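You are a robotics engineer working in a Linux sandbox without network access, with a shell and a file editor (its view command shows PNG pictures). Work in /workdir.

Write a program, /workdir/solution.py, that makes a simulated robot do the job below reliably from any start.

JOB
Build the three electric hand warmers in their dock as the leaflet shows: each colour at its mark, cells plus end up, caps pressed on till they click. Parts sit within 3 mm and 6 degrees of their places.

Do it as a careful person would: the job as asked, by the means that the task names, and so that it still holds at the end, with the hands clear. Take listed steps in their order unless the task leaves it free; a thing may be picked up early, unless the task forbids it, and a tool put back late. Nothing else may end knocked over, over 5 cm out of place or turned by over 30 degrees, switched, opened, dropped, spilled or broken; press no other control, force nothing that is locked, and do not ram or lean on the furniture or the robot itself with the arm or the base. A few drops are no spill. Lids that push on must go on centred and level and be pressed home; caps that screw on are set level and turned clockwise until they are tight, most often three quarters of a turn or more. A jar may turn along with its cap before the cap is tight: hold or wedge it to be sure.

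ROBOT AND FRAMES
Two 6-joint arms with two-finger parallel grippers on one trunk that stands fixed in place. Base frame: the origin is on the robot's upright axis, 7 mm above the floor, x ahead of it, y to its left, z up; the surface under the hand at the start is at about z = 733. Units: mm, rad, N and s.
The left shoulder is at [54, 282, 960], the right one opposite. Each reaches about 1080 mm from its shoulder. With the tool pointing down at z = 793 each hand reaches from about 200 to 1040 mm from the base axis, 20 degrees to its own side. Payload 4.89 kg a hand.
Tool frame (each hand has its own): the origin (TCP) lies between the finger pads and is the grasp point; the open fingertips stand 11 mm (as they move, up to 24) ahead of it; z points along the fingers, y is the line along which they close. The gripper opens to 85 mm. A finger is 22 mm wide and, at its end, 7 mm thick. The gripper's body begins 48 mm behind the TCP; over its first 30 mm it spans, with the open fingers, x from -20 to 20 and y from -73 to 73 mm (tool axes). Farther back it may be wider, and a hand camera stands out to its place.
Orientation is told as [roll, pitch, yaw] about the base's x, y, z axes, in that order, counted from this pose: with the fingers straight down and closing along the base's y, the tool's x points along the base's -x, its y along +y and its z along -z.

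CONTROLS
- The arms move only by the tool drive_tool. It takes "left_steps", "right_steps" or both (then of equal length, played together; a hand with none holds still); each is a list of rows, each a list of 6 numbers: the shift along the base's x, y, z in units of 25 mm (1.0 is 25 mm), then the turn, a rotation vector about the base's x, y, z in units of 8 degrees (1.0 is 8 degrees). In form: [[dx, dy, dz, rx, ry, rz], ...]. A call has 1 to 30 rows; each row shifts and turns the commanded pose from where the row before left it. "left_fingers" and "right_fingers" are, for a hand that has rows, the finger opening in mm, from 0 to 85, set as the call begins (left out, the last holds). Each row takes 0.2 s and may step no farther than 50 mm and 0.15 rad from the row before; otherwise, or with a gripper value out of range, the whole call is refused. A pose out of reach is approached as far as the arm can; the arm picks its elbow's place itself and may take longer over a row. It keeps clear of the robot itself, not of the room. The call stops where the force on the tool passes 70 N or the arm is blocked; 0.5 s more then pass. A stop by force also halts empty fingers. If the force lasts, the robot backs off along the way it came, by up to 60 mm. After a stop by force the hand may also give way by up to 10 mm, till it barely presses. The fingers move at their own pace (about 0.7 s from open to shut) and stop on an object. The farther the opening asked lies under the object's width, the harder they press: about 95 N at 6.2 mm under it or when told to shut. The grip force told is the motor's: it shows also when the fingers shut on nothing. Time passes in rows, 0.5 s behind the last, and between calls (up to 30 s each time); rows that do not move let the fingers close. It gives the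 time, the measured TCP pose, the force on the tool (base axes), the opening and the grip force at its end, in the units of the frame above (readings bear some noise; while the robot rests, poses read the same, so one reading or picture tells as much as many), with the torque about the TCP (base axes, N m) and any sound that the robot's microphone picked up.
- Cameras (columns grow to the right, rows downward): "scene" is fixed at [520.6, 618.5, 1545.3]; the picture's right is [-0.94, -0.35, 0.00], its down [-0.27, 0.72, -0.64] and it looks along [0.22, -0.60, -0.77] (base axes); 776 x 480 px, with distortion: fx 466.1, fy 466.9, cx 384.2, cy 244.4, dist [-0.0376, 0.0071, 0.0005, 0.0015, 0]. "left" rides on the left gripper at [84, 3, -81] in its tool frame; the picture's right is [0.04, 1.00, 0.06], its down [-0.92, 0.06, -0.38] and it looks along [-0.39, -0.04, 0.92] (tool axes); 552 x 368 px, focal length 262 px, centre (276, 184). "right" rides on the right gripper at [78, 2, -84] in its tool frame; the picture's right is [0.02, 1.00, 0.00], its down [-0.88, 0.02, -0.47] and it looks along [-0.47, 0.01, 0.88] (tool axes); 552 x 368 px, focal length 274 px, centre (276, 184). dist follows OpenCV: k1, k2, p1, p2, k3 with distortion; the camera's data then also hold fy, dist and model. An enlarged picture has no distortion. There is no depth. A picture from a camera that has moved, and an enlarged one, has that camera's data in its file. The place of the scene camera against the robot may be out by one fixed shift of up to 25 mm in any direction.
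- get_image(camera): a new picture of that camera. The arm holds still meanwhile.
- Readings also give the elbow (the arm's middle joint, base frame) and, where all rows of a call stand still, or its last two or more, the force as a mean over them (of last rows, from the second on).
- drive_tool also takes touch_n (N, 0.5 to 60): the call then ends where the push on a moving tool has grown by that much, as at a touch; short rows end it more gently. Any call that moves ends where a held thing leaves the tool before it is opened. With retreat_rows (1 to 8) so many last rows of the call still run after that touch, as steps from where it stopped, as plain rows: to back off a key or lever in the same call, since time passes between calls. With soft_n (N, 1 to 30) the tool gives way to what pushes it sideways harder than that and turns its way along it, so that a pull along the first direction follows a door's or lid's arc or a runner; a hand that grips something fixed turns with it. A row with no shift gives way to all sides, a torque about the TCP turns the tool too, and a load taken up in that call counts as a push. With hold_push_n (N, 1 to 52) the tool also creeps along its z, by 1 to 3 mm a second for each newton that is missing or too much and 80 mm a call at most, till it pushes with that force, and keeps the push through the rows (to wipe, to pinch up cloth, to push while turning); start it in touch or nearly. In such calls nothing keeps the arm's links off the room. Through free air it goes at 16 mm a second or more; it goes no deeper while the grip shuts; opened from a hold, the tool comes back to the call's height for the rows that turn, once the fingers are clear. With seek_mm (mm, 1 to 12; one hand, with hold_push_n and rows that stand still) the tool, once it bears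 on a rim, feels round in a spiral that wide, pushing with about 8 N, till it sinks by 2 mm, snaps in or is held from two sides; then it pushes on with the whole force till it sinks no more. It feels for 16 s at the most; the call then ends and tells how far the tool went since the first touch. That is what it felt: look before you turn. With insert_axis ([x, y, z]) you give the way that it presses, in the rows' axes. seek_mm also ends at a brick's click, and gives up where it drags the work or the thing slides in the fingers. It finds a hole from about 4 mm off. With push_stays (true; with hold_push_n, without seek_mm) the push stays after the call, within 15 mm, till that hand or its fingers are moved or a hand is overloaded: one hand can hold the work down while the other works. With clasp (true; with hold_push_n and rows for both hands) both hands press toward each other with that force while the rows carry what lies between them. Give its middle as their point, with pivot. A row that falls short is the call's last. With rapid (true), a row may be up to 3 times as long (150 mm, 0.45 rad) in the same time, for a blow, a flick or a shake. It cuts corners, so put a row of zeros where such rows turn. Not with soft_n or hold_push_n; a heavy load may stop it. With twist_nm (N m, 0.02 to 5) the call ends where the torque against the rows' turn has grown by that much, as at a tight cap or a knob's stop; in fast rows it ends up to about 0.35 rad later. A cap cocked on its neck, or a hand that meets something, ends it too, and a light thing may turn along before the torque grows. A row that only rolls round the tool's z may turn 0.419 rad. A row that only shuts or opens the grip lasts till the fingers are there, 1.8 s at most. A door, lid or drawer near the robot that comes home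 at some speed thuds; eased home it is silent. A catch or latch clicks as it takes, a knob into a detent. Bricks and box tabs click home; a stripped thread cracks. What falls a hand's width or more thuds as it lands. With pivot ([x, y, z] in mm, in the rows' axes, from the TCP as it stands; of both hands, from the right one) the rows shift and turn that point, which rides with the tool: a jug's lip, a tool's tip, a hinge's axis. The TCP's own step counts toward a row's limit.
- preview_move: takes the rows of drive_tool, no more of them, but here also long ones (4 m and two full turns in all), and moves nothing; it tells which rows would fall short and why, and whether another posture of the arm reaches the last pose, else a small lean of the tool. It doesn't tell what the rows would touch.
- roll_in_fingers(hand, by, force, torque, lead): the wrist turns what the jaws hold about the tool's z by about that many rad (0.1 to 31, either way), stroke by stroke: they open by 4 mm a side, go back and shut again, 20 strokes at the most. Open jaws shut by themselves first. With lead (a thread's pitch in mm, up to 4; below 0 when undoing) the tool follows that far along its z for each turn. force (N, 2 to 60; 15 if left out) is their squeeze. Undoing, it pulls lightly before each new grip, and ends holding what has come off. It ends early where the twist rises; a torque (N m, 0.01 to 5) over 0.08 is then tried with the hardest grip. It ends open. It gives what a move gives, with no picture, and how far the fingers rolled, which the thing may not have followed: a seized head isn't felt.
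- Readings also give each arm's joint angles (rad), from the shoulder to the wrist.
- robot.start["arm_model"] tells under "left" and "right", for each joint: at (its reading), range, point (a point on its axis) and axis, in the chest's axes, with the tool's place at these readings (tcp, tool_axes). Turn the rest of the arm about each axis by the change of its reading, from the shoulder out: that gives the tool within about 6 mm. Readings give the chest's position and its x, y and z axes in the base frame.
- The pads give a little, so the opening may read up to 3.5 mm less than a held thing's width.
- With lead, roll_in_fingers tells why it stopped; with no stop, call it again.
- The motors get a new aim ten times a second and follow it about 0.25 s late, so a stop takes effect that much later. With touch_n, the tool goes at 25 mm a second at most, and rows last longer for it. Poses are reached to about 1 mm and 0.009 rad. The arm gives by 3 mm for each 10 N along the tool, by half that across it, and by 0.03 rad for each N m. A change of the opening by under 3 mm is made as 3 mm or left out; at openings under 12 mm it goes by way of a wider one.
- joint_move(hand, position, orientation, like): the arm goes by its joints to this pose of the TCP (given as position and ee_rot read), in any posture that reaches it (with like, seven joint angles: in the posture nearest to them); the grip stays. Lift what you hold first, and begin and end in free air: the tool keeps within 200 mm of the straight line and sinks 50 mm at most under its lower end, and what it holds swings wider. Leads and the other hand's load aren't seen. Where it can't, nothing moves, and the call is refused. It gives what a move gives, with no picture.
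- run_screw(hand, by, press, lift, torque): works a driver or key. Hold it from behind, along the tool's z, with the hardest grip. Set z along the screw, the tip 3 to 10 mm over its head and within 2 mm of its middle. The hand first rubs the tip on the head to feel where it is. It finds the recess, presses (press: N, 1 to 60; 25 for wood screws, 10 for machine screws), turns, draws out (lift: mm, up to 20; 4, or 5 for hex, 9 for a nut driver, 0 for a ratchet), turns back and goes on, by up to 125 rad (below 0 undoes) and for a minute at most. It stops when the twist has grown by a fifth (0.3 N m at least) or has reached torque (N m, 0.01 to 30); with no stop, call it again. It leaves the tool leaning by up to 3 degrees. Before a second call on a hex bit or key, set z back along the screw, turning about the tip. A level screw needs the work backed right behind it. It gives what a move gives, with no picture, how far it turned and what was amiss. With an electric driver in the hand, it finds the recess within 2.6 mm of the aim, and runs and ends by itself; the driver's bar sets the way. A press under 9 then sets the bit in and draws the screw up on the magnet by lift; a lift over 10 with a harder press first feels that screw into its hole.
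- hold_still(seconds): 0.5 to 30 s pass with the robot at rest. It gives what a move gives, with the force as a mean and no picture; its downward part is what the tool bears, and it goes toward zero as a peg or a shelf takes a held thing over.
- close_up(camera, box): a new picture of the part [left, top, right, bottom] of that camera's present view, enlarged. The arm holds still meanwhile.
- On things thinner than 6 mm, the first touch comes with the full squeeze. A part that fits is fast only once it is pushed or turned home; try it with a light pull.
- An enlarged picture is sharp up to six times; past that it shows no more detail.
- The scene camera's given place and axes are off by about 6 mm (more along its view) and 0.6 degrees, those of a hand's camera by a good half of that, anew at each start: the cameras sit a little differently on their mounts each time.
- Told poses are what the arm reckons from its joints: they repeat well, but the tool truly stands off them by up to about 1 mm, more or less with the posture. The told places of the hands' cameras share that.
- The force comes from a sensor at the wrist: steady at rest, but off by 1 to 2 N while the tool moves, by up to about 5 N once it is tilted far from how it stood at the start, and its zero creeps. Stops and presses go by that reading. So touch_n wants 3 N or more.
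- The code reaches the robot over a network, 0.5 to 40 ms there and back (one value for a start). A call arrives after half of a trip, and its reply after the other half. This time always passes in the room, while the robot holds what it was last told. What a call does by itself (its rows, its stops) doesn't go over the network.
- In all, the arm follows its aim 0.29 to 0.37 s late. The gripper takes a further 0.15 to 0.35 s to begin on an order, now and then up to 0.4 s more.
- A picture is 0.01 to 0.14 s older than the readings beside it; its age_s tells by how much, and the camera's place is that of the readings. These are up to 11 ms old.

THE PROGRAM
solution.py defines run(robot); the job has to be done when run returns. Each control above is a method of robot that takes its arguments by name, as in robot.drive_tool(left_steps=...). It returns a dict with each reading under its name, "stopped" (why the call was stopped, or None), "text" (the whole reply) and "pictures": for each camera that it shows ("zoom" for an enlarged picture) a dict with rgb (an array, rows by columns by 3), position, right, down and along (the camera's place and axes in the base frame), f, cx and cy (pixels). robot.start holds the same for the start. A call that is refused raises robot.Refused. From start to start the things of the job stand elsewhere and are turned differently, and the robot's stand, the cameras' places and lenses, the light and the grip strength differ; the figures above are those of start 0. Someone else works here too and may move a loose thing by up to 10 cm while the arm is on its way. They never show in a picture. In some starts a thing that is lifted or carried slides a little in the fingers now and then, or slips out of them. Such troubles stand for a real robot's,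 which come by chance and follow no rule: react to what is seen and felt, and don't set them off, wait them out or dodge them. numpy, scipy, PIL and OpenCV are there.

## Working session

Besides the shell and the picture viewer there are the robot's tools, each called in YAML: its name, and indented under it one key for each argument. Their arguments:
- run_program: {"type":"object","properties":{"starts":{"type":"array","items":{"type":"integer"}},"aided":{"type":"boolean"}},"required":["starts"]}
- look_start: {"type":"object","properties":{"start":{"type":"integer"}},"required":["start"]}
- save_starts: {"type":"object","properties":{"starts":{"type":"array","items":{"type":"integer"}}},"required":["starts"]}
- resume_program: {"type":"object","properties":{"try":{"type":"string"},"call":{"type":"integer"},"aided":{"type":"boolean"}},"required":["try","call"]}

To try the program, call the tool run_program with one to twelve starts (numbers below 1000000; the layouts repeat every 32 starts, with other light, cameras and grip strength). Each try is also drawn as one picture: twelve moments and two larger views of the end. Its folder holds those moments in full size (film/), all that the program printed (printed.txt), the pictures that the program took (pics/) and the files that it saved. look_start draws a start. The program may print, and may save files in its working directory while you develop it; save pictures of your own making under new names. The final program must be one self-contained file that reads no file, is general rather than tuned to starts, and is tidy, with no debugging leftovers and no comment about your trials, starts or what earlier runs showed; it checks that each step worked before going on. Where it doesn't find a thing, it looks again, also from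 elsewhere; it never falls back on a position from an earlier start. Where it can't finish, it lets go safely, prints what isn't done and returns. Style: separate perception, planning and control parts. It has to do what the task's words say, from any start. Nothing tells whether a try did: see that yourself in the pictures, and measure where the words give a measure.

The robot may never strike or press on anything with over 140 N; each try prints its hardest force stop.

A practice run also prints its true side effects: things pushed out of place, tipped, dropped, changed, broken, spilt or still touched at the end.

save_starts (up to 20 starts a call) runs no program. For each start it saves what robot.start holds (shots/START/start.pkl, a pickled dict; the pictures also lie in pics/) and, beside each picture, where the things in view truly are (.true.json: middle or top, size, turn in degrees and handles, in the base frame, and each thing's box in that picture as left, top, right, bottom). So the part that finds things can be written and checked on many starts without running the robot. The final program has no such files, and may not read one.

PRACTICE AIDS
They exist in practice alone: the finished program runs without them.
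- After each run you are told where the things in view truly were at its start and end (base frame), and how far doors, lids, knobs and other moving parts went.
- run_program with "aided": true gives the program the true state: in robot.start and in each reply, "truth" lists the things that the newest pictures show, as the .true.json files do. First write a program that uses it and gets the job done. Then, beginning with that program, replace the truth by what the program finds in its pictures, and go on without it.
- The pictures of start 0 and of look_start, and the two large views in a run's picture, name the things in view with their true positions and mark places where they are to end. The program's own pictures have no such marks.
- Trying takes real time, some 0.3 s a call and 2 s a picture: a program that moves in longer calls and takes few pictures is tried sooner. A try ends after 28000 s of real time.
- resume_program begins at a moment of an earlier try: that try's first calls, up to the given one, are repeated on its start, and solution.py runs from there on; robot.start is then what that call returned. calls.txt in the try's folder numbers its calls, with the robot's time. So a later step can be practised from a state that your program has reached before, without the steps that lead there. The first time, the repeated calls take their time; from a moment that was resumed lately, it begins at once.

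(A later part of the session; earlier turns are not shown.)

```bash
cd /workdir && cat src/1_models.py src/8_control.py; cat build.py
```

```text
"""Builds three electric hand warmers in their dock.

The file has five parts: models (the shapes of the parts and of the hand), perception
(finding those shapes in pictures), planning (grasps and paths), control (driving the
arms) and the job itself.  Lengths are in mm, poses are 4 x 4 matrices.
"""
import collections
import copy
import functools
import itertools
from dataclasses import dataclass, replace

import cv2
import numpy as np
from scipy import ndimage
from scipy.optimize import least_squares, linear_sum_assignment
from scipy.spatial import ConvexHull
from scipy.spatial.transform import Rotation

# ======================================================================================
# Models
# ======================================================================================

SIDES = {"left": 1, "right": -1}
COLOURS = ("pink", "teal", "purple")
TOP, AROUND, BOTTOM = 1, 0, -1
UP = np.array([0.0, 0.0, 1.0])
FINGERS_DOWN = np.diag([-1.0, 1.0, -1.0, 1.0])


def shift(x=0.0, y=0.0, z=0.0):
    pose = np.eye(4)
    pose[:3, 3] = x, y, z
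    return pose


def turn(x=0.0, y=0.0, z=0.0):
    """The pose of a rotation vector given in degrees."""
    pose = np.eye(4)
    pose[:3, :3] = cv2.Rodrigues(np.radians([x, y, z]))[0]
    return pose


def inverse(pose):
    out = np.eye(4)
    out[:3, :3] = pose[:3, :3].T
    out[:3, 3] = -pose[:3, 3] @ pose[:3, :3]
    return out


def apply(pose, points):
    return np.asarray(points) @ pose[:3, :3].T + pose[:3, 3]


def placed(pose, position):
    """The same orientation at another position."""
    out = pose.copy()
    out[:3, 3] = position
    return out


def nudge(vector):
    """The pose of a six-vector: a shift and a rotation vector in degrees."""
    return shift(*vector[:3]) @ turn(*vector[3:6])


def as_vector(pose):
    return np.r_[pose[:3, 3], Rotation.from_matrix(pose[:3, :3]).as_rotvec(degrees=True)]


def unit(vector):
    return vector / (np.linalg.norm(vector, axis=-1, keepdims=True) + 1e-12)


def angle_between(a, b):
    return np.degrees(np.arccos(np.clip(unit(a) @ unit(b), -1, 1)))


def heading(vector):
    return np.degrees(np.arctan2(vector[1], vector[0]))


def wrapped(degrees):
    return (degrees + 180) % 360 - 180


def ring(length, width, radius, z, x=0.0, y=0.0):
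    """The outline of a level rectangle with rounded corners."""
    corners = []
    for k, (sx, sy) in enumerate([(1, 1), (-1, 1), (-1, -1), (1, -1)]):
        angles = np.pi / 2 * (k + np.linspace(0, 1, 7 if radius else 1))
        corners.append(np.c_[x + sx * (length / 2 - radius) + radius * np.cos(angles),
                             y + sy * (width / 2 - radius) + radius * np.sin(angles),
                             np.full(len(angles), z)])
    return np.vstack(corners)


def circle(diameter, z):
    return ring(diameter, diameter, diameter / 2, z)


def solid(*rings):
    return np.vstack(rings)


def box_corners(low, high):
    return np.array(list(itertools.product(*zip(low, high))), float)


def spread(outline, gap):
    """Evenly spaced points along a closed outline, and its direction at each."""
    legs = np.roll(outline, -1, 0) - outline
    ends = np.cumsum(np.linalg.norm(legs, axis=1))
    count = max(int(ends[-1] / gap), 4)
    along = (np.arange(count) + 0.5) * ends[-1] / count
    leg = np.searchsorted(ends, along)
    direction = unit(legs[leg])
    return outline[leg] + legs[leg] - direction * (ends[leg] - along)[:, None], direction


class Shape:
    """What a thing looks like: convex solids, lines drawn on them, and patches of paint.

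    A patch is given by its paint, the end that it lies on (TOP, BOTTOM or AROUND) and some outlines.
    """

    def __init__(self, solids, lines=(), patches=(), scale=1.0):
        self.solids = [points * scale for points in solids]
        self.lines = [points * scale for points in lines]
        self.patches = [(paint, end, np.vstack([spread(outline * scale, 6)[0] for outline in outlines]))
                        for paint, end, outlines in patches]
        self.faces = [np.unique(ConvexHull(points).equations.round(5), axis=0) for points in self.solids]
        self.corners = np.vstack(self.solids)
        self.low, self.high = self.corners.min(0), self.corners.max(0)
        self.size = self.high - self.low
        self.middle = (self.low + self.high) / 2

    def hides(self, points, eye):
        """Which of the points the shape covers as seen from the eye, all in its own frame."""
        hidden = np.zeros(len(points), bool)
        for faces in self.faces:
            height = points @ faces[:, :3].T + faces[:, 3] + 0.15
            slope = (eye - points) @ faces[:, :3].T + 1e-9
            crossing = -height / slope
            hidden |= np.where(slope < 0, crossing, 0).max(1).clip(0) < np.where(slope > 0, crossing, 1).min(1)
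        return hidden


# Nominal sizes; the whole set is larger or smaller by a scale that is measured on the dock.
DOCK_PITCH = 85.0
DOCK_HEIGHT = 24.0
POCKET_DEPTH = 10.0
MARK_OFFSET = -31.0
BAY_OFFSET = 11.0


def dock_shape(scale):
    """The dock, with its origin in the middle of its top."""
    top = ring(280, 90, 16.5, 0)
    lines = [top]
    for x in (-DOCK_PITCH, 0, DOCK_PITCH):
        lines += [ring(52.5, 30.75, 0, 0, x), ring(43.4, 11.1, 4.3, 1, x, MARK_OFFSET)]
    return Shape([solid(top, ring(280, 90, 16.5, -DOCK_HEIGHT))], lines, scale=scale)


def part_shapes(scale):
    """The parts, upright, each with its origin in the middle of its underside."""
    def case(z, inset=0.0):
        return ring(51.3 - 2 * inset, 30 - 2 * inset, max(7.5 - inset, 1), z)

    def body(z, inset=0.0):
        return ring(45.6 - 2 * inset, 24.3 - 2 * inset, 3.7 - inset, z)

    def block(z, inset=0.0):
        return ring(45.2 - 2 * inset, 23.7 - 2 * inset, max(3.25 - inset, 1), z)

    bays = [ring(20.3, 20.3, 3.5, 63.7, x) for x in (-BAY_OFFSET, BAY_OFFSET)]
    mouth = ring(49.7, 28.4, 6, 0)
    return {
        "core": Shape([solid(case(0, 1.8), case(2), case(14.2)), solid(body(14.2), body(63.7))],
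                      [body(63.7), body(14.3), *bays],
                      [("dark", AROUND, [body(22), body(38), body(54), body(63.7, 2)]),
                       ("tint", AROUND, [case(6), case(11), case(14.2, 1.4), case(0, 6)])], scale),
        "shell": Shape([solid(case(0), case(44))],
                       [case(44), ring(48.05, 26.65, 2.5, 44), mouth],
                       [("tint", AROUND, [case(8), case(22), case(36), case(44, 0.8)])], scale),
        "cap": Shape([solid(case(0), case(32), case(33.6, 1.5))],
                     [circle(9.1, 34.1), mouth],
                     [("tint", AROUND, [case(6), case(17), case(28), case(33.6, 5)]),
                      ("pale", TOP, [circle(4, 34.1)]), ("not pale", BOTTOM, [circle(4, 0)])], scale),
        "cell": Shape([solid(circle(15.4, 0), circle(18.15, 1.4), circle(18.15, 62.3), circle(15.4, 63.7))],
                      [circle(13.75, 64.3), circle(8, 65.2)],
                      [("green", AROUND, [circle(18.15, z) for z in (22, 34, 46, 58)]),
                       ("not green", TOP, [circle(8, 65.2)]), ("green", BOTTOM, [circle(8, 0)])], scale),
        "bridge": Shape([solid(block(0), block(9.9), block(11, 1.1)), solid(circle(8.1, 11), circle(8.1, 14.5))],
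                        [ring(31.9, 6.6, 0, 11.2), circle(8.1, 14.5)],
                        [("dark", AROUND, [block(5), block(11, 2.5), block(11, 4.5)]),
                         ("pale", TOP, [circle(3.5, 14.5)]), ("not pale", BOTTOM, [circle(3.5, 0)])], scale),
    }


PAD_WIDTH = 22.0
PAD_LENGTH = 37.5
FULL_OPENING = 85.0


def fingertip(opening):
    """How far the fingertips stand ahead of the TCP; they swing forward as they close."""
    return 11 + np.sqrt(57.5 ** 2 - (37 - (FULL_OPENING - opening) / 2) ** 2) - 44


def mirrored(boxes):
    return boxes + [((x0, -y1, z0), (x1, -y0, z1)) for (x0, y0, z0), (x1, y1, z1) in boxes]


def pad_shape(opening):
    """The two finger pads in the tool frame."""
    face = ring(PAD_WIDTH, 2 * PAD_LENGTH, 4.5, 0)[:, :2]
    face[:, 1] = face[:, 1].clip(0) + fingertip(opening) - PAD_LENGTH
    return Shape([solid(*(np.insert(face, 1, side * (opening / 2 + y), 1) for y in (0, 6.6))) for side in (1, -1)])


def gripper_boxes(opening):
    """The fingers and the palm as boxes (low corner, high corner) in the tool frame."""
    inner, tip = opening / 2, fingertip(opening)
    return mirrored([
        ((-11, inner, tip - PAD_LENGTH), (11, inner + 7, tip)),
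        ((-8, inner + 7, tip - 40), (8, inner + 13.5, tip - 7)),
        ((-11, inner + 7, tip - 40), (11, inner + 21, tip - 32)),
        ((-20, inner, tip - 62), (20, inner + 33, tip - 38)),
        ((-20, 0, -100), (20, min(75, inner + 58), -48)),
    ]) + [((-39, -44, -150), (39, 44, -64))]


# ======================================================================================
# Control
# ======================================================================================

class Setback(Exception):
    """A step did not work out, in the given tool pose if that may have been the reason."""

    def __init__(self, what, tool=None):
        super().__init__(what)
        self.tool = tool


class Bump(Setback):
    """An arm came down on something; `outline` tells about where its top is."""

    def __init__(self, what, tool, side):
        super().__init__(what, tool)
        self.outline = Posture(side, tool[None]).spine[0, 3:6] - (ARM_RADIUS - 30) * UP


class Arm:
    """One arm with its gripper and camera."""

    SQUEEZE = 5.0  # the fingers are told to close this far under a part's width

    def __init__(self, robot, side):
        self.robot, self.side = robot, side
        self.snaps = 0
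        self.load = None  # the part in the hand, with its pose in the tool frame
        self.read(robot.start)
        self.aim = self.pose
        self.camera = Camera(robot.start["pictures"][side], self.pose)

    def read(self, reply):
        self.pose = shift(*reply[f"{self.side}_position"])
        self.pose[:3, :3] = Rotation.from_euler("xyz", reply[f"{self.side}_ee_rot"]).as_matrix() @ FINGERS_DOWN[:3, :3]
        self.force = np.array(reply[f"{self.side}_contact_force"], float)
        self.opening = reply[f"{self.side}_opening"]
        self.holding = reply[f"{self.side}_finger_force"] > 6 and self.opening > 5
        sounds = " ".join(line for line in reply["text"].splitlines() if line.startswith("heard"))
        self.snaps += "snap" in sounds or "click" in sounds

    def follow(self, poses, pace=48.0, fingers=None, **options):
        """Drives through the poses, `pace` mm a row at most; tells whether it got to the end."""
        rows, aims = [], [self.aim]
        for pose in poses:
            start = aims[-1]
            step = np.r_[pose[:3, 3] - start[:3, 3], as_vector(pose @ inverse(start))[3:]]
            count = int(np.ceil(max(np.linalg.norm(step[:3]) / pace, np.linalg.norm(step[3:]) / 8.4) - 1e-6))
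            for share in np.arange(1, count + 1) / max(count, 1):
                rows.append((step / count / [25, 25, 25, 8, 8, 8]).tolist())
                aims.append(placed(turn(*share * step[3:]) @ start, start[:3, 3] + share * step[:3]))
        rows.append([0.0] * 6)
        if fingers is not None:
            options[f"{self.side}_fingers"] = float(np.clip(fingers, 0, FULL_OPENING))
        for first in range(0, len(rows), 30):
            reply = self.robot.drive_tool(**{f"{self.side}_steps": rows[first:first + 30]}, **options)
            self.read(reply)
            if self.load and not self.holding:
                lost, self.load, self.aim = self.load, None, self.pose
                raise Setback(f"the {lost} slipped out of the fingers")
            if "leant on" in reply["text"] and aims[-1][2, 3] < aims[0][2, 3]:
                self.aim = self.pose
                raise Bump(f"the {self.side} arm touched something", self.pose, self.side)
            if reply["stopped"]:
                self.aim = self.pose
                return False
        # The arm keeps its own aim; it can differ from the reading only by the arm's small steps.
        limit = np.repeat([0.6, 0.3], 3)
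        self.aim = self.pose @ nudge(as_vector(inverse(self.pose) @ aims[-1]).clip(-limit, limit))
        return True

    def go(self, poses, pace=48.0, fingers=None):
        """Drives through poses in free air."""
        if not self.follow(poses, pace, fingers):
            raise Setback(f"the {self.side} arm was stopped on its way")

    def distance_to(self, pose):
        return np.linalg.norm((self.pose - pose)[:3, 3])

    def boxes(self, load=False):
        """Boxes round the hand where it now is, and round its load if that is asked for."""
        hand = [(self.pose, *box) for box in gripper_boxes(self.opening)]
        return hand + ([self.carried().box] if load and self.load else [])

    def carried(self):
        """The part in the hand, where it now is."""
        return replace(self.load, pose=self.pose @ self.load.pose)

    def rise(self, height, pace=20.0):
        return self.follow([shift(z=height) @ self.aim], pace)

    def feel_to(self, pose, force):
        """Goes slowly to the pose, but stops at a touch; tells whether it got there."""
        return self.follow([pose], pace=5.0, touch_n=force)

    def set_fingers(self, opening):
        self.follow([], fingers=opening)

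    def let_go(self):
        """Opens the fingers a little and lifts them clear of the part."""
        top = self.carried().corners[:, 2].max()
        self.load = None
        self.set_fingers(self.opening + FINGER_GAP)
        self.rise(top + 25 - apply(self.pose, pad_shape(self.opening).corners)[:, 2].min())

    def look(self):
        return View(self.robot.get_image(camera=self.side)["pictures"][self.side], self.camera, self.opening)

    def look_at(self, point, radius):
        """An enlarged view of a ball of this radius round the point."""
        x, y, depth = apply(inverse(self.pose @ self.camera.mount), point)
        frame = self.camera.frame
        half = frame / 2 * np.clip(2 * radius * self.camera.focal / depth / frame[1], 1 / 6, 1)
        middle = np.clip(self.camera.centre + self.camera.focal * np.array([x, y]) / depth, half, frame - half)
        box = np.rint([*(middle - half), *(middle + half)]).astype(int).tolist()
        return View(self.robot.close_up(camera=self.side, box=box)["pictures"]["zoom"], self.camera, self.opening)
import glob,sys
src=''.join(open(f).read() for f in sorted(glob.glob('/workdir/src/[0-9]*.py')))
open('/workdir/sol.py','w').write(src)
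if len(sys.argv)>1:
    extra=''.join(open(f).read() for f in sys.argv[1:] if f!='final')
    open('/workdir/solution.py','w').write(src+extra)
```

run_program:
  starts: [194,197,200,205,207,209]

```text
start 194: the program ran to its end; ended at 801 s after 568 calls; force stops 0; side effects: none; picture: runs/028_start194/film.png
truly, at the start (base frame, mm): pink heater core middle [891.0, 402.0, 776.0], turned 151.0 degrees; pink metal shell middle [810.0, 282.0, 763.0], turned -146.0 degrees; rechargeable cell middle [959.0, -153.0, 774.0], turned -64.0 degrees; rechargeable cell middle [957.0, -251.0, 774.0], turned -37.0 degrees; contact bridge middle [731.0, -319.0, 742.0], turned 113.0 degrees; teal heater core middle [702.0, 410.0, 773.0], turned 55.0 degrees; teal metal shell middle [853.0, 448.0, 763.0], turned 143.0 degrees; rechargeable cell middle [1061.0, -294.0, 768.0], turned 1.0 degrees; rechargeable cell middle [888.0, -168.0, 774.0], turned -10.0 degrees; contact bridge middle [829.0, -330.0, 748.0], turned -42.0 degrees; purple heater core middle [792.0, 385.0, 773.0], turned 40.0 degrees; purple metal shell middle [890.0, 293.0, 763.0], turned 127.0 degrees; rechargeable cell middle [905.0, -244.0, 774.0], turned -60.0 degrees; rechargeable cell middle [903.0, -344.0, 774.0], turned 180.0 degrees; contact bridge middle [779.0, -216.0, 748.0], turned 107.0 degrees; pink warmer cap middle [766.0, 444.0, 760.0], turned 58.0 degrees
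truly, at the end (base frame, mm): pink heater core middle [887.0, 134.0, 782.0], turned -110.0 degrees; pink metal shell middle [887.0, 134.0, 786.0], turned -109.0 degrees; teal heater core middle [857.0, 51.0, 782.0], turned 69.0 degrees; teal metal shell middle [857.0, 51.0, 786.0], turned -111.0 degrees; purple heater core middle [827.0, -31.0, 782.0], turned 70.0 degrees; purple metal shell middle [827.0, -31.0, 786.0], turned -110.0 degrees; pink warmer cap middle [887.0, 134.0, 826.0], turned 70.0 degrees; teal warmer cap middle [857.0, 51.0, 826.0], turned -110.0 degrees; purple warmer cap middle [827.0, -31.0, 826.0], turned 70.0 degrees
275 Setback: no shell is to be found where it can be taken.
801 All three warmers are built.
calls 569 pics 248

start 197: the program ran to its end; ended at 660 s after 453 calls; force stops 0; side effects: none; picture: runs/028_start197/film.png
truly, at the start (base frame, mm): pink heater core middle [734.0, 346.0, 779.0], turned 28.0 degrees; pink metal shell middle [916.0, 207.0, 769.0], turned -8.0 degrees; rechargeable cell middle [938.0, -258.0, 780.0], turned 106.0 degrees; rechargeable cell middle [958.0, -281.0, 780.0], turned 13.0 degrees; contact bridge middle [781.0, -308.0, 756.0], turned 119.0 degrees; teal heater core middle [812.0, 191.0, 779.0], turned 103.0 degrees; teal metal shell middle [846.0, 340.0, 769.0], turned -130.0 degrees; rechargeable cell middle [1005.0, -361.0, 774.0], turned -125.0 degrees; rechargeable cell middle [817.0, -205.0, 780.0], turned 168.0 degrees; contact bridge middle [827.0, -401.0, 756.0], turned 166.0 degrees; purple heater core middle [912.0, 362.0, 779.0], turned 161.0 degrees; purple metal shell middle [846.0, 273.0, 769.0], turned -114.0 degrees; rechargeable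 cell middle [912.0, -282.0, 780.0], turned -149.0 degrees; rechargeable cell middle [906.0, -379.0, 780.0], turned -41.0 degrees; contact bridge middle [735.0, -384.0, 750.0], turned -116.0 degrees; pink warmer cap middle [727.0, 189.0, 765.0], turned 11.0 degrees
truly, at the end (base frame, mm): pink heater core middle [854.0, 75.0, 787.0], turned -95.0 degrees; pink metal shell middle [854.0, 75.0, 791.0], turned -95.0 degrees; teal heater core middle [847.0, -5.0, 787.0], turned 85.0 degrees; teal metal shell middle [847.0, -5.0, 791.0], turned -95.0 degrees; purple heater core middle [840.0, -85.0, 787.0], turned 85.0 degrees; purple metal shell middle [840.0, -85.0, 791.0], turned -95.0 degrees; pink warmer cap middle [854.0, 75.0, 828.0], turned -95.0 degrees; teal warmer cap middle [847.0, -5.0, 828.0], turned 85.0 degrees; purple warmer cap middle [840.0, -85.0, 828.0], turned -96.0 degrees
660 All three warmers are built.
calls 454 pics 177

start 200: the program ran to its end; ended at 624 s after 440 calls; force stops 0; side effects: none; picture: runs/028_start200/film.png
truly, at the start (base frame, mm): pink heater core middle [849.0, 402.0, 778.0], turned -14.0 degrees; pink metal shell middle [835.0, 244.0, 770.0], turned 52.0 degrees; rechargeable cell middle [885.0, -212.0, 778.0], turned 35.0 degrees; rechargeable cell middle [884.0, -315.0, 778.0], turned -62.0 degrees; contact bridge middle [780.0, -334.0, 753.0], turned -62.0 degrees; teal heater core middle [910.0, 284.0, 778.0], turned -90.0 degrees; teal metal shell middle [754.0, 430.0, 768.0], turned 177.0 degrees; rechargeable cell middle [1004.0, -377.0, 772.0], turned -33.0 degrees; rechargeable cell middle [823.0, -170.0, 778.0], turned -35.0 degrees; contact bridge middle [658.0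, -389.0, 747.0], turned -158.0 degrees; purple heater core middle [738.0, 345.0, 778.0], turned -160.0 degrees; purple metal shell middle [808.0, 295.0, 768.0], turned 154.0 degrees; rechargeable cell middle [826.0, -271.0, 778.0], turned 157.0 degrees; rechargeable cell middle [831.0, -311.0, 778.0], turned 102.0 degrees; contact bridge middle [666.0, -184.0, 747.0], turned -72.0 degrees; pink warmer cap middle [569.0, 375.0, 757.0], turned 92.0 degrees
truly, at the end (base frame, mm): pink heater core middle [781.0, 91.0, 785.0], turned -46.0 degrees; pink metal shell middle [781.0, 92.0, 789.0], turned 134.0 degrees; rechargeable cell middle [832.0, 37.0, 800.0], turned 54.0 degrees; teal heater core middle [839.0, 30.0, 785.0], turned -46.0 degrees; teal metal shell middle [839.0, 29.0, 789.0], turned 134.0 degrees; rechargeable cell middle [890.0, -23.0, 800.0], turned -57.0 degrees; purple heater core middle [897.0, -30.0, 785.0], turned 134.0 degrees; purple metal shell middle [897.0, -30.0, 789.0], turned 134.0 degrees; rechargeable cell middle [847.0, 22.0, 800.0], turned 122.0 degrees; contact bridge middle [839.0, 30.0, 831.0], turned -46.0 degrees; pink warmer cap middle [781.0, 91.0, 828.0], turned -46.0 degrees; teal warmer cap middle [839.0, 30.0, 828.0], turned -46.0 degrees; purple warmer cap middle [897.0, -30.0, 828.0], turned -46.0 degrees; lid middle [525.0, -522.0, 950.0], turned -114.0 degrees; water bottle middle [525.0, -522.0, 847.0], turned -114.0 degrees; glue stick middle [762.0, -512.0, 789.0], turned 132.0 degrees
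624 All three warmers are built.
calls 441 pics 177

start 205: the program ran to its end; ended at 888 s after 636 calls; force stops 0; side effects: none; picture: runs/028_start205/film.png
truly, at the start (base frame, mm): pink heater core middle [853.0, 431.0, 783.0], turned 43.0 degrees; pink metal shell middle [816.0, 542.0, 773.0], turned 31.0 degrees; rechargeable cell middle [937.0, -16.0, 781.0], turned -50.0 degrees; rechargeable cell middle [932.0, -136.0, 781.0], turned 59.0 degrees; contact bridge middle [656.0, -129.0, 750.0], turned -105.0 degrees; teal heater core middle [740.0, 366.0, 780.0], turned -2.0 degrees; teal metal shell middle [744.0, 508.0, 771.0], turned -83.0 degrees; rechargeable cell middle [1041.0, -202.0, 775.0], turned -8.0 degrees; rechargeable cell middle [860.0, -42.0, 781.0], turned 107.0 degrees; contact bridge middle [738.0, -245.0, 750.0], turned 17.0 degrees; purple heater core middle [842.0, 336.0, 780.0], turned 179.0 degrees; purple metal shell middle [750.0, 451.0, 771.0], turned -35.0 degrees; rechargeable cell middle [882.0, -123.0, 781.0], turned -137.0 degrees; rechargeable cell middle [883.0, -242.0, 781.0], turned 45.0 degrees; contact bridge middle [824.0, -236.0, 756.0], turned -132.0 degrees; pink warmer cap middle [480.0, 372.0, 760.0], turned 13.0 degrees
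truly, at the end (base frame, mm): pink heater core middle [819.0, 221.0, 788.0], turned -79.0 degrees; pink metal shell middle [819.0, 221.0, 792.0], turned -79.0 degrees; teal heater core middle [835.0, 139.0, 788.0], turned -79.0 degrees; teal metal shell middle [835.0, 140.0, 792.0], turned 101.0 degrees; contact bridge middle [835.0, 139.0, 833.0], turned -79.0 degrees; purple heater core middle [850.0, 58.0, 788.0], turned 101.0 degrees; purple metal shell middle [851.0, 58.0, 792.0], turned -79.0 degrees; pink warmer cap middle [819.0, 221.0, 830.0], turned -79.0 degrees; teal warmer cap middle [835.0, 139.0, 830.0], turned 101.0 degrees; purple warmer cap middle [850.0, 58.0, 830.0], turned -79.0 degrees; warmer parts tray middle [754.0, 426.0, 748.0], turned -83.0 degrees
468 Setback: the bridge is no longer where it was.
705 Setback: the teal cap slipped out of the fingers.
888 All three warmers are built.
calls 637 pics 264

start 207: the program ran to its end; ended at 1220 s after 866 calls; force stops 0; side effects: none; picture: runs/028_start207/film.png
truly, at the start (base frame, mm): pink heater core middle [949.0, 134.0, 771.0], turned 93.0 degrees; pink metal shell middle [865.0, 83.0, 761.0], turned 105.0 degrees; rechargeable cell middle [901.0, -395.0, 771.0], turned -136.0 degrees; rechargeable cell middle [898.0, -440.0, 771.0], turned -49.0 degrees; contact bridge middle [613.0, -387.0, 741.0], turned 99.0 degrees; teal heater core middle [1029.0, 50.0, 773.0], turned 120.0 degrees; teal metal shell middle [903.0, 167.0, 761.0], turned -105.0 degrees; rechargeable cell middle [851.0, -609.0, 765.0], turned -26.0 degrees; rechargeable cell middle [883.0, -365.0, 771.0], turned -173.0 degrees; contact bridge middle [661.0, -460.0, 741.0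], turned 133.0 degrees; purple heater core middle [989.0, 161.0, 771.0], turned -57.0 degrees; purple metal shell middle [944.0, 235.0, 761.0], turned 36.0 degrees; rechargeable cell middle [797.0, -421.0, 771.0], turned -105.0 degrees; rechargeable cell middle [865.0, -503.0, 771.0], turned -74.0 degrees; contact bridge middle [598.0, -533.0, 741.0], turned -28.0 degrees; pink warmer cap middle [834.0, 192.0, 757.0], turned -59.0 degrees
truly, at the end (base frame, mm): pink heater core middle [893.0, -101.0, 778.0], turned 86.0 degrees; pink metal shell middle [893.0, -102.0, 782.0], turned 86.0 degrees; rechargeable cell middle [888.0, -171.0, 792.0], turned -37.0 degrees; teal heater core middle [888.0, -181.0, 778.0], turned 86.0 degrees; teal metal shell middle [888.0, -181.0, 782.0], turned -94.0 degrees; rechargeable cell middle [892.0, -112.0, 792.0], turned 6.0 degrees; purple heater core middle [882.0, -261.0, 778.0], turned 86.0 degrees; purple metal shell middle [882.0, -261.0, 782.0], turned 86.0 degrees; rechargeable cell middle [893.0, -91.0, 792.0], turned -13.0 degrees; rechargeable cell middle [887.0, -191.0, 792.0], turned -46.0 degrees; pink warmer cap middle [893.0, -101.0, 819.0], turned -94.0 degrees; teal warmer cap middle [888.0, -181.0, 819.0], turned 86.0 degrees; purple warmer cap middle [882.0, -261.0, 819.0], turned 86.0 degrees
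360 Setback: the purple shell slipped out of the fingers.
557 Setback: the cell slipped out of the fingers.
843 Setback: the cell is the wrong way up.
846 Setback: the cell slipped out of the fingers.
1220 All three warmers are built.
calls 867 pics 380

start 209: the program ran to its end; ended at 811 s after 566 calls; force stops 0; side effects: none; picture: runs/028_start209/film.png
truly, at the start (base frame, mm): pink heater core middle [921.0, 175.0, 771.0], turned 23.0 degrees; pink metal shell middle [826.0, 334.0, 761.0], turned 173.0 degrees; rechargeable cell middle [940.0, -236.0, 772.0], turned 168.0 degrees; rechargeable cell middle [924.0, -351.0, 772.0], turned 156.0 degrees; contact bridge middle [686.0, -349.0, 740.0], turned -80.0 degrees; teal heater core middle [910.0, 249.0, 771.0], turned 98.0 degrees; teal metal shell middle [787.0, 159.0, 761.0], turned -11.0 degrees; rechargeable cell middle [913.0, -450.0, 772.0], turned -5.0 degrees; rechargeable cell middle [802.0, -293.0, 772.0], turned 95.0 degrees; contact bridge middle [638.0, -443.0, 740.0], turned -77.0 degrees; purple heater core middle [912.0, 337.0, 771.0], turned -46.0 degrees; purple metal shell middle [842.0, 231.0, 761.0], turned -136.0 degrees; rechargeable cell middle [853.0, -351.0, 772.0], turned 150.0 degrees; rechargeable cell middle [819.0, -385.0, 772.0], turned 41.0 degrees; contact bridge middle [645.0, -297.0, 740.0], turned 85.0 degrees; pink warmer cap middle [621.0, 339.0, 750.0], turned 166.0 degrees
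truly, at the end (base frame, mm): pink heater core middle [794.0, 9.0, 780.0], turned -42.0 degrees; pink metal shell middle [794.0, 9.0, 784.0], turned 138.0 degrees; rechargeable cell middle [914.0, -100.0, 795.0], turned -175.0 degrees; teal heater core middle [858.0, -50.0, 780.0], turned 137.0 degrees; teal metal shell middle [858.0, -50.0, 784.0], turned -43.0 degrees; purple heater core middle [922.0, -108.0, 780.0], turned -42.0 degrees; purple metal shell middle [922.0, -108.0, 784.0], turned 138.0 degrees; pink warmer cap middle [794.0, 9.0, 824.0], turned 138.0 degrees; teal warmer cap middle [858.0, -50.0, 824.0], turned 138.0 degrees; purple warmer cap middle [922.0, -108.0, 824.0], turned -43.0 degrees; mug middle [468.0, -519.0, 781.0], turned -10.0 degrees
260 Setback: the purple shell is no longer where it was.
811 All three warmers are built.
calls 567 pics 248
```

```bash
cd /workdir && cat src/2_vision.py src/3_dock.py
```

```text
# ======================================================================================
# Perception: pictures, and fitting shapes to their edges
# ======================================================================================

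HUES = {"pink": (322, 372), "teal": (145, 205), "purple": (245, 315), "tint": (105, 376), "green": (65, 150),
        "wood": (19, 50)}
SWELL = 0.15  # by about so much glare and blur make outlines look too wide or too narrow


def ramp(value, low, high):
    return np.clip((value - low) / (high - low), 0, 1)


def told_pose(picture):
    pose = shift(*picture["position"])
    left, _, right = np.linalg.svd(np.c_[picture["right"], picture["down"], picture["along"]])
    pose[:3, :3] = left @ right
    return pose


def look_up(image, pixels):
    """The image's values at an array of (column, row) places with two leading axes."""
    return cv2.remap(image, pixels.astype(np.float32), None, cv2.INTER_LINEAR, borderMode=cv2.BORDER_REPLICATE)


class Camera:
    """A camera: its lens, where it sits on the tool, and gains that undo its dimness and colour cast."""

    def __init__(self, picture, tool):
        self.told_mount = inverse(tool) @ told_pose(picture)
        self.mount = self.told_mount.copy()
        self.focal = picture["f"]
        self.centre = np.array([picture["cx"], picture["cy"]])
        self.frame = np.array(picture["rgb"].shape[1::-1])
        pixels = picture["rgb"].reshape(-1, 3) + 1.0
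        grey = np.median(pixels[pixels.sum(1) >= np.median(pixels.sum(1))], 0)
        self.gains = max(grey.mean(), 145) / grey


class View:
    """One picture, with the pose of the tool that carried its camera."""

    def __init__(self, picture, camera, opening=None):
        self.rgb = np.ascontiguousarray(picture["rgb"], np.uint8)
        self.camera = camera
        self.focal = picture["f"]
        self.centre = np.array([picture["cx"], picture["cy"]]) - 0.5
        self.frame = np.array(self.rgb.shape[1::-1])
        self.tool = told_pose(picture) @ inverse(camera.told_mount)
        self.opening = opening
        self.gripper = [] if opening is None else [(self.tool, *box) for box in gripper_boxes(opening)]

    def tones(self):
        """Lightness and two colour differences, weighted so that edges count alike in each."""
        roots = 16 * np.sqrt((self.rgb * self.camera.gains).astype(np.float32) + 4)
        tones = cv2.transform(roots, np.array([[0.58, 0.58, 0.58], [1.8, -1.8, 0], [0.9, 0.9, -1.8]]))
        return np.dstack([cv2.GaussianBlur(tones[..., 0], (0, 0), 0.7), cv2.GaussianBlur(tones[..., 1:], (0, 0), 1.1)])

    @property
    def pose(self):
        return self.tool @ self.camera.mount

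    @property
    def eye(self):
        return self.pose[:3, 3]

    def moved(self, change):
        view = copy.copy(self)
        view.tool = change @ self.tool
        view.gripper = [(view.tool, low, high) for _, low, high in self.gripper]
        return view

    def project(self, points):
        local = apply(inverse(self.pose), points)
        return self.centre + self.focal * local[..., :2] / np.maximum(local[..., 2:], 1.0)

    def rays(self, pixels):
        flat = (np.atleast_2d(pixels) - self.centre) / self.focal
        return unit(np.c_[flat, np.ones(len(flat))] @ self.pose[:3, :3].T)

    def on_level(self, pixels, z):
        rays = self.rays(pixels)
        return self.eye + rays * (z - self.eye[2]) / np.minimum(rays[:, 2:], -0.05)

    def detail_at(self, point):
        """Pixels for each mm."""
        return self.focal / np.linalg.norm(self.eye - point)

    def frames(self, points, margin=4):
        pixels = self.project(points)
        return ((pixels > margin) & (pixels < self.frame - 1 - margin)).all(-1)

    def shows(self, points, blockers=()):
        """Which points are in the picture and behind neither the gripper nor a box (pose, low, high)."""
        seen = self.frames(points)
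        boxes = [*self.gripper, *blockers]
        if boxes and seen.any():
            poses, lows, highs = (np.array(column, float) for column in zip(*boxes))
            starts = (points[seen] - poses[:, None, :3, 3]) @ poses[:, :3, :3]
            ways = unit(self.eye - points[seen]) @ poses[:, :3, :3] + 1e-9
            first, second = (lows[:, None] - starts) / ways, (highs[:, None] - starts) / ways
            enters, leaves = np.minimum(first, second).max(2), np.maximum(first, second).min(2)
            seen[seen] = ~(np.maximum(enters, 0.8) < leaves).any(0)
        return seen

    def clear_of(self, things=()):
        """An image that is 1 except on the gripper and on the things, which are given by their corners."""
        mask = np.ones(self.rgb.shape[:2], np.uint8)
        gripper = [apply(pose, box_corners(np.subtract(low, 2), np.add(high, 2))) for pose, low, high in self.gripper]
        for corners in [*gripper, *things]:
            pixels = self.project(corners).clip(-5000, 5000).round().astype(np.int32)
            cv2.fillConvexPoly(mask, cv2.convexHull(pixels), 0)
        return mask

    def paints(self):
        rgb = cv2.GaussianBlur((self.rgb * self.camera.gains).astype(np.float32), (0, 0), 0.6)
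        hue, saturation, value = cv2.split(cv2.cvtColor(rgb, cv2.COLOR_RGB2HSV))
        value = value / np.percentile(value[::4, ::4], 80)
        coloured = ramp(saturation, 0.16, 0.3) * ramp(saturation * value, 0.05, 0.1)
        images = {paint: coloured * ramp((high - low) / 2 - np.abs(wrapped(hue - (low + high) / 2)), -5, 5)
                  for paint, (low, high) in HUES.items()}
        images["dark"] = ramp(value, 0.65, 0.45) * (1 - coloured)
        images["pale"] = ramp(value, 0.45, 0.65) * (1 - coloured)
        images["not pale"], images["not green"] = 1 - images["pale"], 1 - images["green"]
        return {paint: (255 * image).astype(np.uint8) for paint, image in images.items()}

    def paint(self, name):
        """An image of how well each pixel matches a paint, from 0 to 1."""
        return self.paints[name].astype(np.float32) / 255


def best_views(views, point, count=6):
    """The views that show the point in the finest detail."""
    showing = [view for view in views if view.frames(point, 15) and view.shows(point[None])[0]]
    return sorted(showing, key=lambda view: -view.detail_at(point))[:count]


@dataclass
class Edges:
    """Points on a shape's visible edges, each with the picture's edges found across it.

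    The search line of a point has PLACES places.  `pull` tells by how many places the
    point moves along that line for each mm that it is shifted, and `swell` the same for each
    mm by which outlines look too wide.  `strength` is above zero at the places where the
    picture has an edge, and `offset` tells exactly where that lies.
    """
    PLACES = 33
    points: np.ndarray
    pull: np.ndarray
    swell: np.ndarray
    strength: np.ndarray
    offset: np.ndarray

    @staticmethod
    def joined(many):
        return Edges(*(np.concatenate([vars(one)[name] for one in many]) for name in vars(many[0])))

    def slopes(self, frame):
        """Places moved for each mm and degree of a nudge in the given frame, and for each mm of swell."""
        pull = self.pull @ frame[:3, :3]
        return np.c_[pull, np.radians(np.cross(apply(inverse(frame), self.points), pull)), self.swell]

    def attraction(self, blur):
        """For each place: how much edge lies near it, and where."""
        places = np.arange(self.PLACES)
        kernel = np.exp(-0.5 * ((places[:, None] - places) / blur) ** 2)
        near = self.strength @ kernel
        return near, (self.strength * self.offset) @ kernel / (near + 1e-9)

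    def support(self):
        """The share of the points that lie on an edge; a mere few points bear out little."""
        return float((self.strength * ramp(np.abs(self.offset), 3.0, 1.5)).max(1).sum() / max(len(self.points), 40))


def find_edges(shape, pose, view, reach, blockers=()):
    """Searches the picture up to `reach` mm to each side of the shape's visible edges."""
    eye = apply(inverse(pose), view.eye)
    pixel = np.linalg.norm(eye - shape.middle) / view.focal
    outlines = [points[cv2.convexHull(view.project(apply(pose, points)).astype(np.float32), returnPoints=False)[:, 0]]
                for points in shape.solids]
    samples = [spread(outline, max(2.5 * pixel, 2.0)) for outline in outlines + shape.lines]
    points, tangents = (np.vstack(column) for column in zip(*samples))
    on_outline = np.arange(len(points)) < sum(len(sample[0]) for sample in samples[:len(outlines)])
    keep = ~shape.hides(points, eye)
    keep[keep] = view.shows(apply(pose, points[keep]), blockers)
    points, tangents = apply(pose, points[keep]), tangents[keep] @ pose[:3, :3].T
    if not len(points):
        return Edges(points, points, np.zeros(0), *np.zeros((2, 0, Edges.PLACES)))

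    pixels = view.project(points)
    motion = np.stack([view.project(points + 0.01 * axis) - pixels for axis in np.eye(3)], 1) * 100
    along = unit(np.einsum("nij,ni->nj", motion, tangents))
    across = np.c_[along[:, 1], -along[:, 0]]
    half = Edges.PLACES // 2
    step = max(reach / pixel / half, 0.5)
    line = pixels[:, None] + across[:, None] * step * np.arange(-half - 2, half + 3)[:, None]
    before, middle, after = (look_up(view.tones, line + side * 1.2 * along[:, None]) for side in (-1, 0, 1))
    tones = (before + middle + after) / 3
    contrast = np.linalg.norm(tones[:, 2:] - tones[:, :-2], axis=2) / np.sqrt(2 * step)
    slanted = np.linalg.norm(after - before, axis=2)[:, 2:-2] / 2.4
    left, here, right = contrast[:, :-2], contrast[:, 1:-1], contrast[:, 2:]
    strength = ((here > left) & (here >= right)) * ramp(here - slanted, 4, 14)
    between = (0.5 * (left - right) / np.minimum(left - 2 * here + right, -1e-6)).clip(-1, 1)
    pull = np.einsum("nij,nj->ni", motion, across) / step
    return Edges(points, pull, on_outline[keep] / (pixel * step), strength, np.arange(-half, half + 1) + between)


def settle(edges, slopes, stiffness, rest, starts, blurs):
    """Lets each start slide onto the nearest edges against springs to `rest`; gives the best end."""
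    rows = np.arange(len(slopes))
    products = (slopes[:, :, None] * slopes[:, None, :]).reshape(len(slopes), -1)
    moves = starts

    def places():
        return np.clip(np.rint(moves @ slopes.T).astype(int) + Edges.PLACES // 2, 0, Edges.PLACES - 1)

    for blur in blurs:
        near, target = edges.attraction(blur)
        trust = near / (near + 0.3) / (4 * blur ** 2)
        for _ in range(3):
            at = places()
            weights = trust[rows, at]
            normal = (weights @ products).reshape(len(moves), len(rest), -1) + np.diag(stiffness)
            force = (weights * target[rows, at]) @ slopes + stiffness * rest
            moves = np.linalg.solve(normal, force[..., None])[..., 0]
    merit = np.log1p(near[rows, places()] / 0.3).sum(1) / 4 - 0.5 * (moves - rest) ** 2 @ stiffness
    return moves[merit.argmax()]


def fit_pose(shape, pose, views, freedom, blockers=(), frame=None, reaches=(8, 3, 1.5)):
    """Moves a shape onto the edges in the views; gives its pose and the edges' support.

    `freedom` tells how far the pose may be out, in mm and degrees along the axes of
    `frame`, which are those of the base at the shape's middle unless given.
    """
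    frame = shift(*apply(pose, shape.middle)) if frame is None else frame
    freedom = np.r_[np.maximum(freedom, 1e-3), SWELL]
    local = inverse(frame) @ pose
    moved = np.eye(4)
    scatter = np.random.default_rng(0).normal(size=(40, 7)) * freedom
    scatter[0] = 0
    for reach in reaches:
        found = [find_edges(shape, frame @ moved @ local, view, reach, blockers) for view in views]
        if sum(len(edges.points) for edges in found) < 12:
            return pose, 0.0
        edges = Edges.joined(found)
        starts, blurs = (scatter[:1], (1.5, 1.0)) if reach == reaches[-1] else (scatter * reach / reaches[0], (3, 1.5))
        rest = np.r_[-as_vector(moved), 0]
        moved = moved @ nudge(settle(edges, edges.slopes(frame @ moved), freedom ** -2.0, rest, starts, blurs))
    pose = frame @ moved @ local
    return pose, Edges.joined([find_edges(shape, pose, view, 4, blockers) for view in views]).support()


# ======================================================================================
# Perception: the dock, which also serves to calibrate the hand cameras
# ======================================================================================

WORK_LEVEL = 740.0  # about where the table is; its height is then measured on the dock


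def blobs(image, least):
    """The middles of the patches of at least so many pixels where the image is over a half."""
    _, _, stats, middles = cv2.connectedComponentsWithStats((image > 0.5).astype(np.uint8))
    return middles[1:][stats[1:, cv2.CC_STAT_AREA] >= least]


def dock_guesses(view):
    """Dock poses that fit three differently coloured marks in a row."""
    level = WORK_LEVEL + DOCK_HEIGHT
    marks = [view.on_level(blobs(view.paint(colour), 25), level) for colour in COLOURS]
    for triple in itertools.product(*marks):
        for k in range(3):
            first, middle, last = np.roll(triple, k, 0)
            if (abs(np.linalg.norm(last - first) / (2 * DOCK_PITCH) - 1) < 0.2
                    and np.linalg.norm((first + last) / 2 - middle) < 6):
                scale = np.linalg.norm(last - first) / (2 * DOCK_PITCH)
                for flip in (0, 180):
                    pose = shift(*(first + middle + last) / 3) @ turn(z=heading(last - first) + flip)
                    yield pose @ shift(y=-MARK_OFFSET * scale), scale


def find_dock(views):
    """The dock's rough pose and scale, or None."""
    best, most = None, 0.0
    for view in views:
        for pose, scale in dock_guesses(view):
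            shape = dock_shape(scale)
            pose, support = fit_pose(shape, pose, [view], [3, 3, 3, 0.3, 0.3, 1])
            evidence = support * view.shows(apply(pose, np.vstack(shape.lines))).mean()
            if support > 0.6 and evidence > most:
                best, most = (shift(*pose[:3, 3]) @ turn(z=heading(pose[:3, 0])), scale), evidence
    return best


def sightings(shape, pose, view, freedom, reaches):
    """Points of the shape and the pixels where this view alone shows them: a list of one or none."""
    pose, support = fit_pose(shape, pose, [view], freedom, reaches=reaches)
    points = find_edges(shape, pose, view, 2).points[::6]
    return [(view, apply(inverse(pose), points), view.project(points))] if support > 0.65 and len(points) > 12 else []


def calibrate(views, dock, scale):
    """Fits the cameras' mounts, the dock's pose and its scale to how the dock and the fingers appear."""
    cameras = list(dict.fromkeys(view.camera for view in views))
    freedom = np.r_[20, 20, 20, 1e-3, 1e-3, 3, 10, np.tile([4, 4, 4, 0.4, 0.4, 0.4], len(cameras))]
    of_dock, of_fingers = [], []
    for view in views:
        of_dock += sightings(dock_shape(scale), dock, view, [8, 8, 6, 0.4, 0.4, 1], (24, 8, 3, 1.5))
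        unmasked = copy.copy(view)
        unmasked.gripper = []
        of_fingers += sightings(pad_shape(view.opening), view.tool, unmasked, [4, 4, 4, 0.4, 0.4, 0.4], (14, 5, 2, 1))

    def misses(view, points, pixels):
        mm = np.linalg.norm(view.eye - points.mean(0)) / view.focal
        return (view.project(points) - pixels).ravel() * mm * 6 / np.sqrt(len(points))

    def misfit(change):
        for camera, vector in zip(cameras, change[7:].reshape(-1, 6)):
            camera.mount = camera.told_mount @ nudge(vector)
        pose, growth = dock @ nudge(change), 1 + change[6] / 100
        return np.concatenate([misses(view, apply(pose, points * growth), pixels) for view, points, pixels in of_dock]
                              + [misses(view, apply(view.tool, points), pixels) for view, points, pixels in of_fingers]
                              + [change / freedom])

    change = least_squares(misfit, np.zeros(len(freedom)), loss="soft_l1", x_scale=freedom).x
    misfit(change)
    return dock @ nudge(change), scale * (1 + change[6] / 100)


def read_marks(views, dock, scale):
    """For each colour, how far along the dock its mark lies."""
    places = np.array([-DOCK_PITCH, 0, DOCK_PITCH])
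    votes = np.zeros((len(COLOURS), len(places)))
    for view, (k, x) in itertools.product(views, enumerate(places)):
        points = apply(dock, spread(ring(30, 4, 0, 1, x, MARK_OFFSET), 4)[0] * scale)
        points = points[view.shows(points)]
        if len(points):
            votes[:, k] += [look_up(view.paint(colour), view.project(points)[None]).sum() for colour in COLOURS]
    return dict(zip(COLOURS, places[linear_sum_assignment(-votes)[1]] * scale))
```

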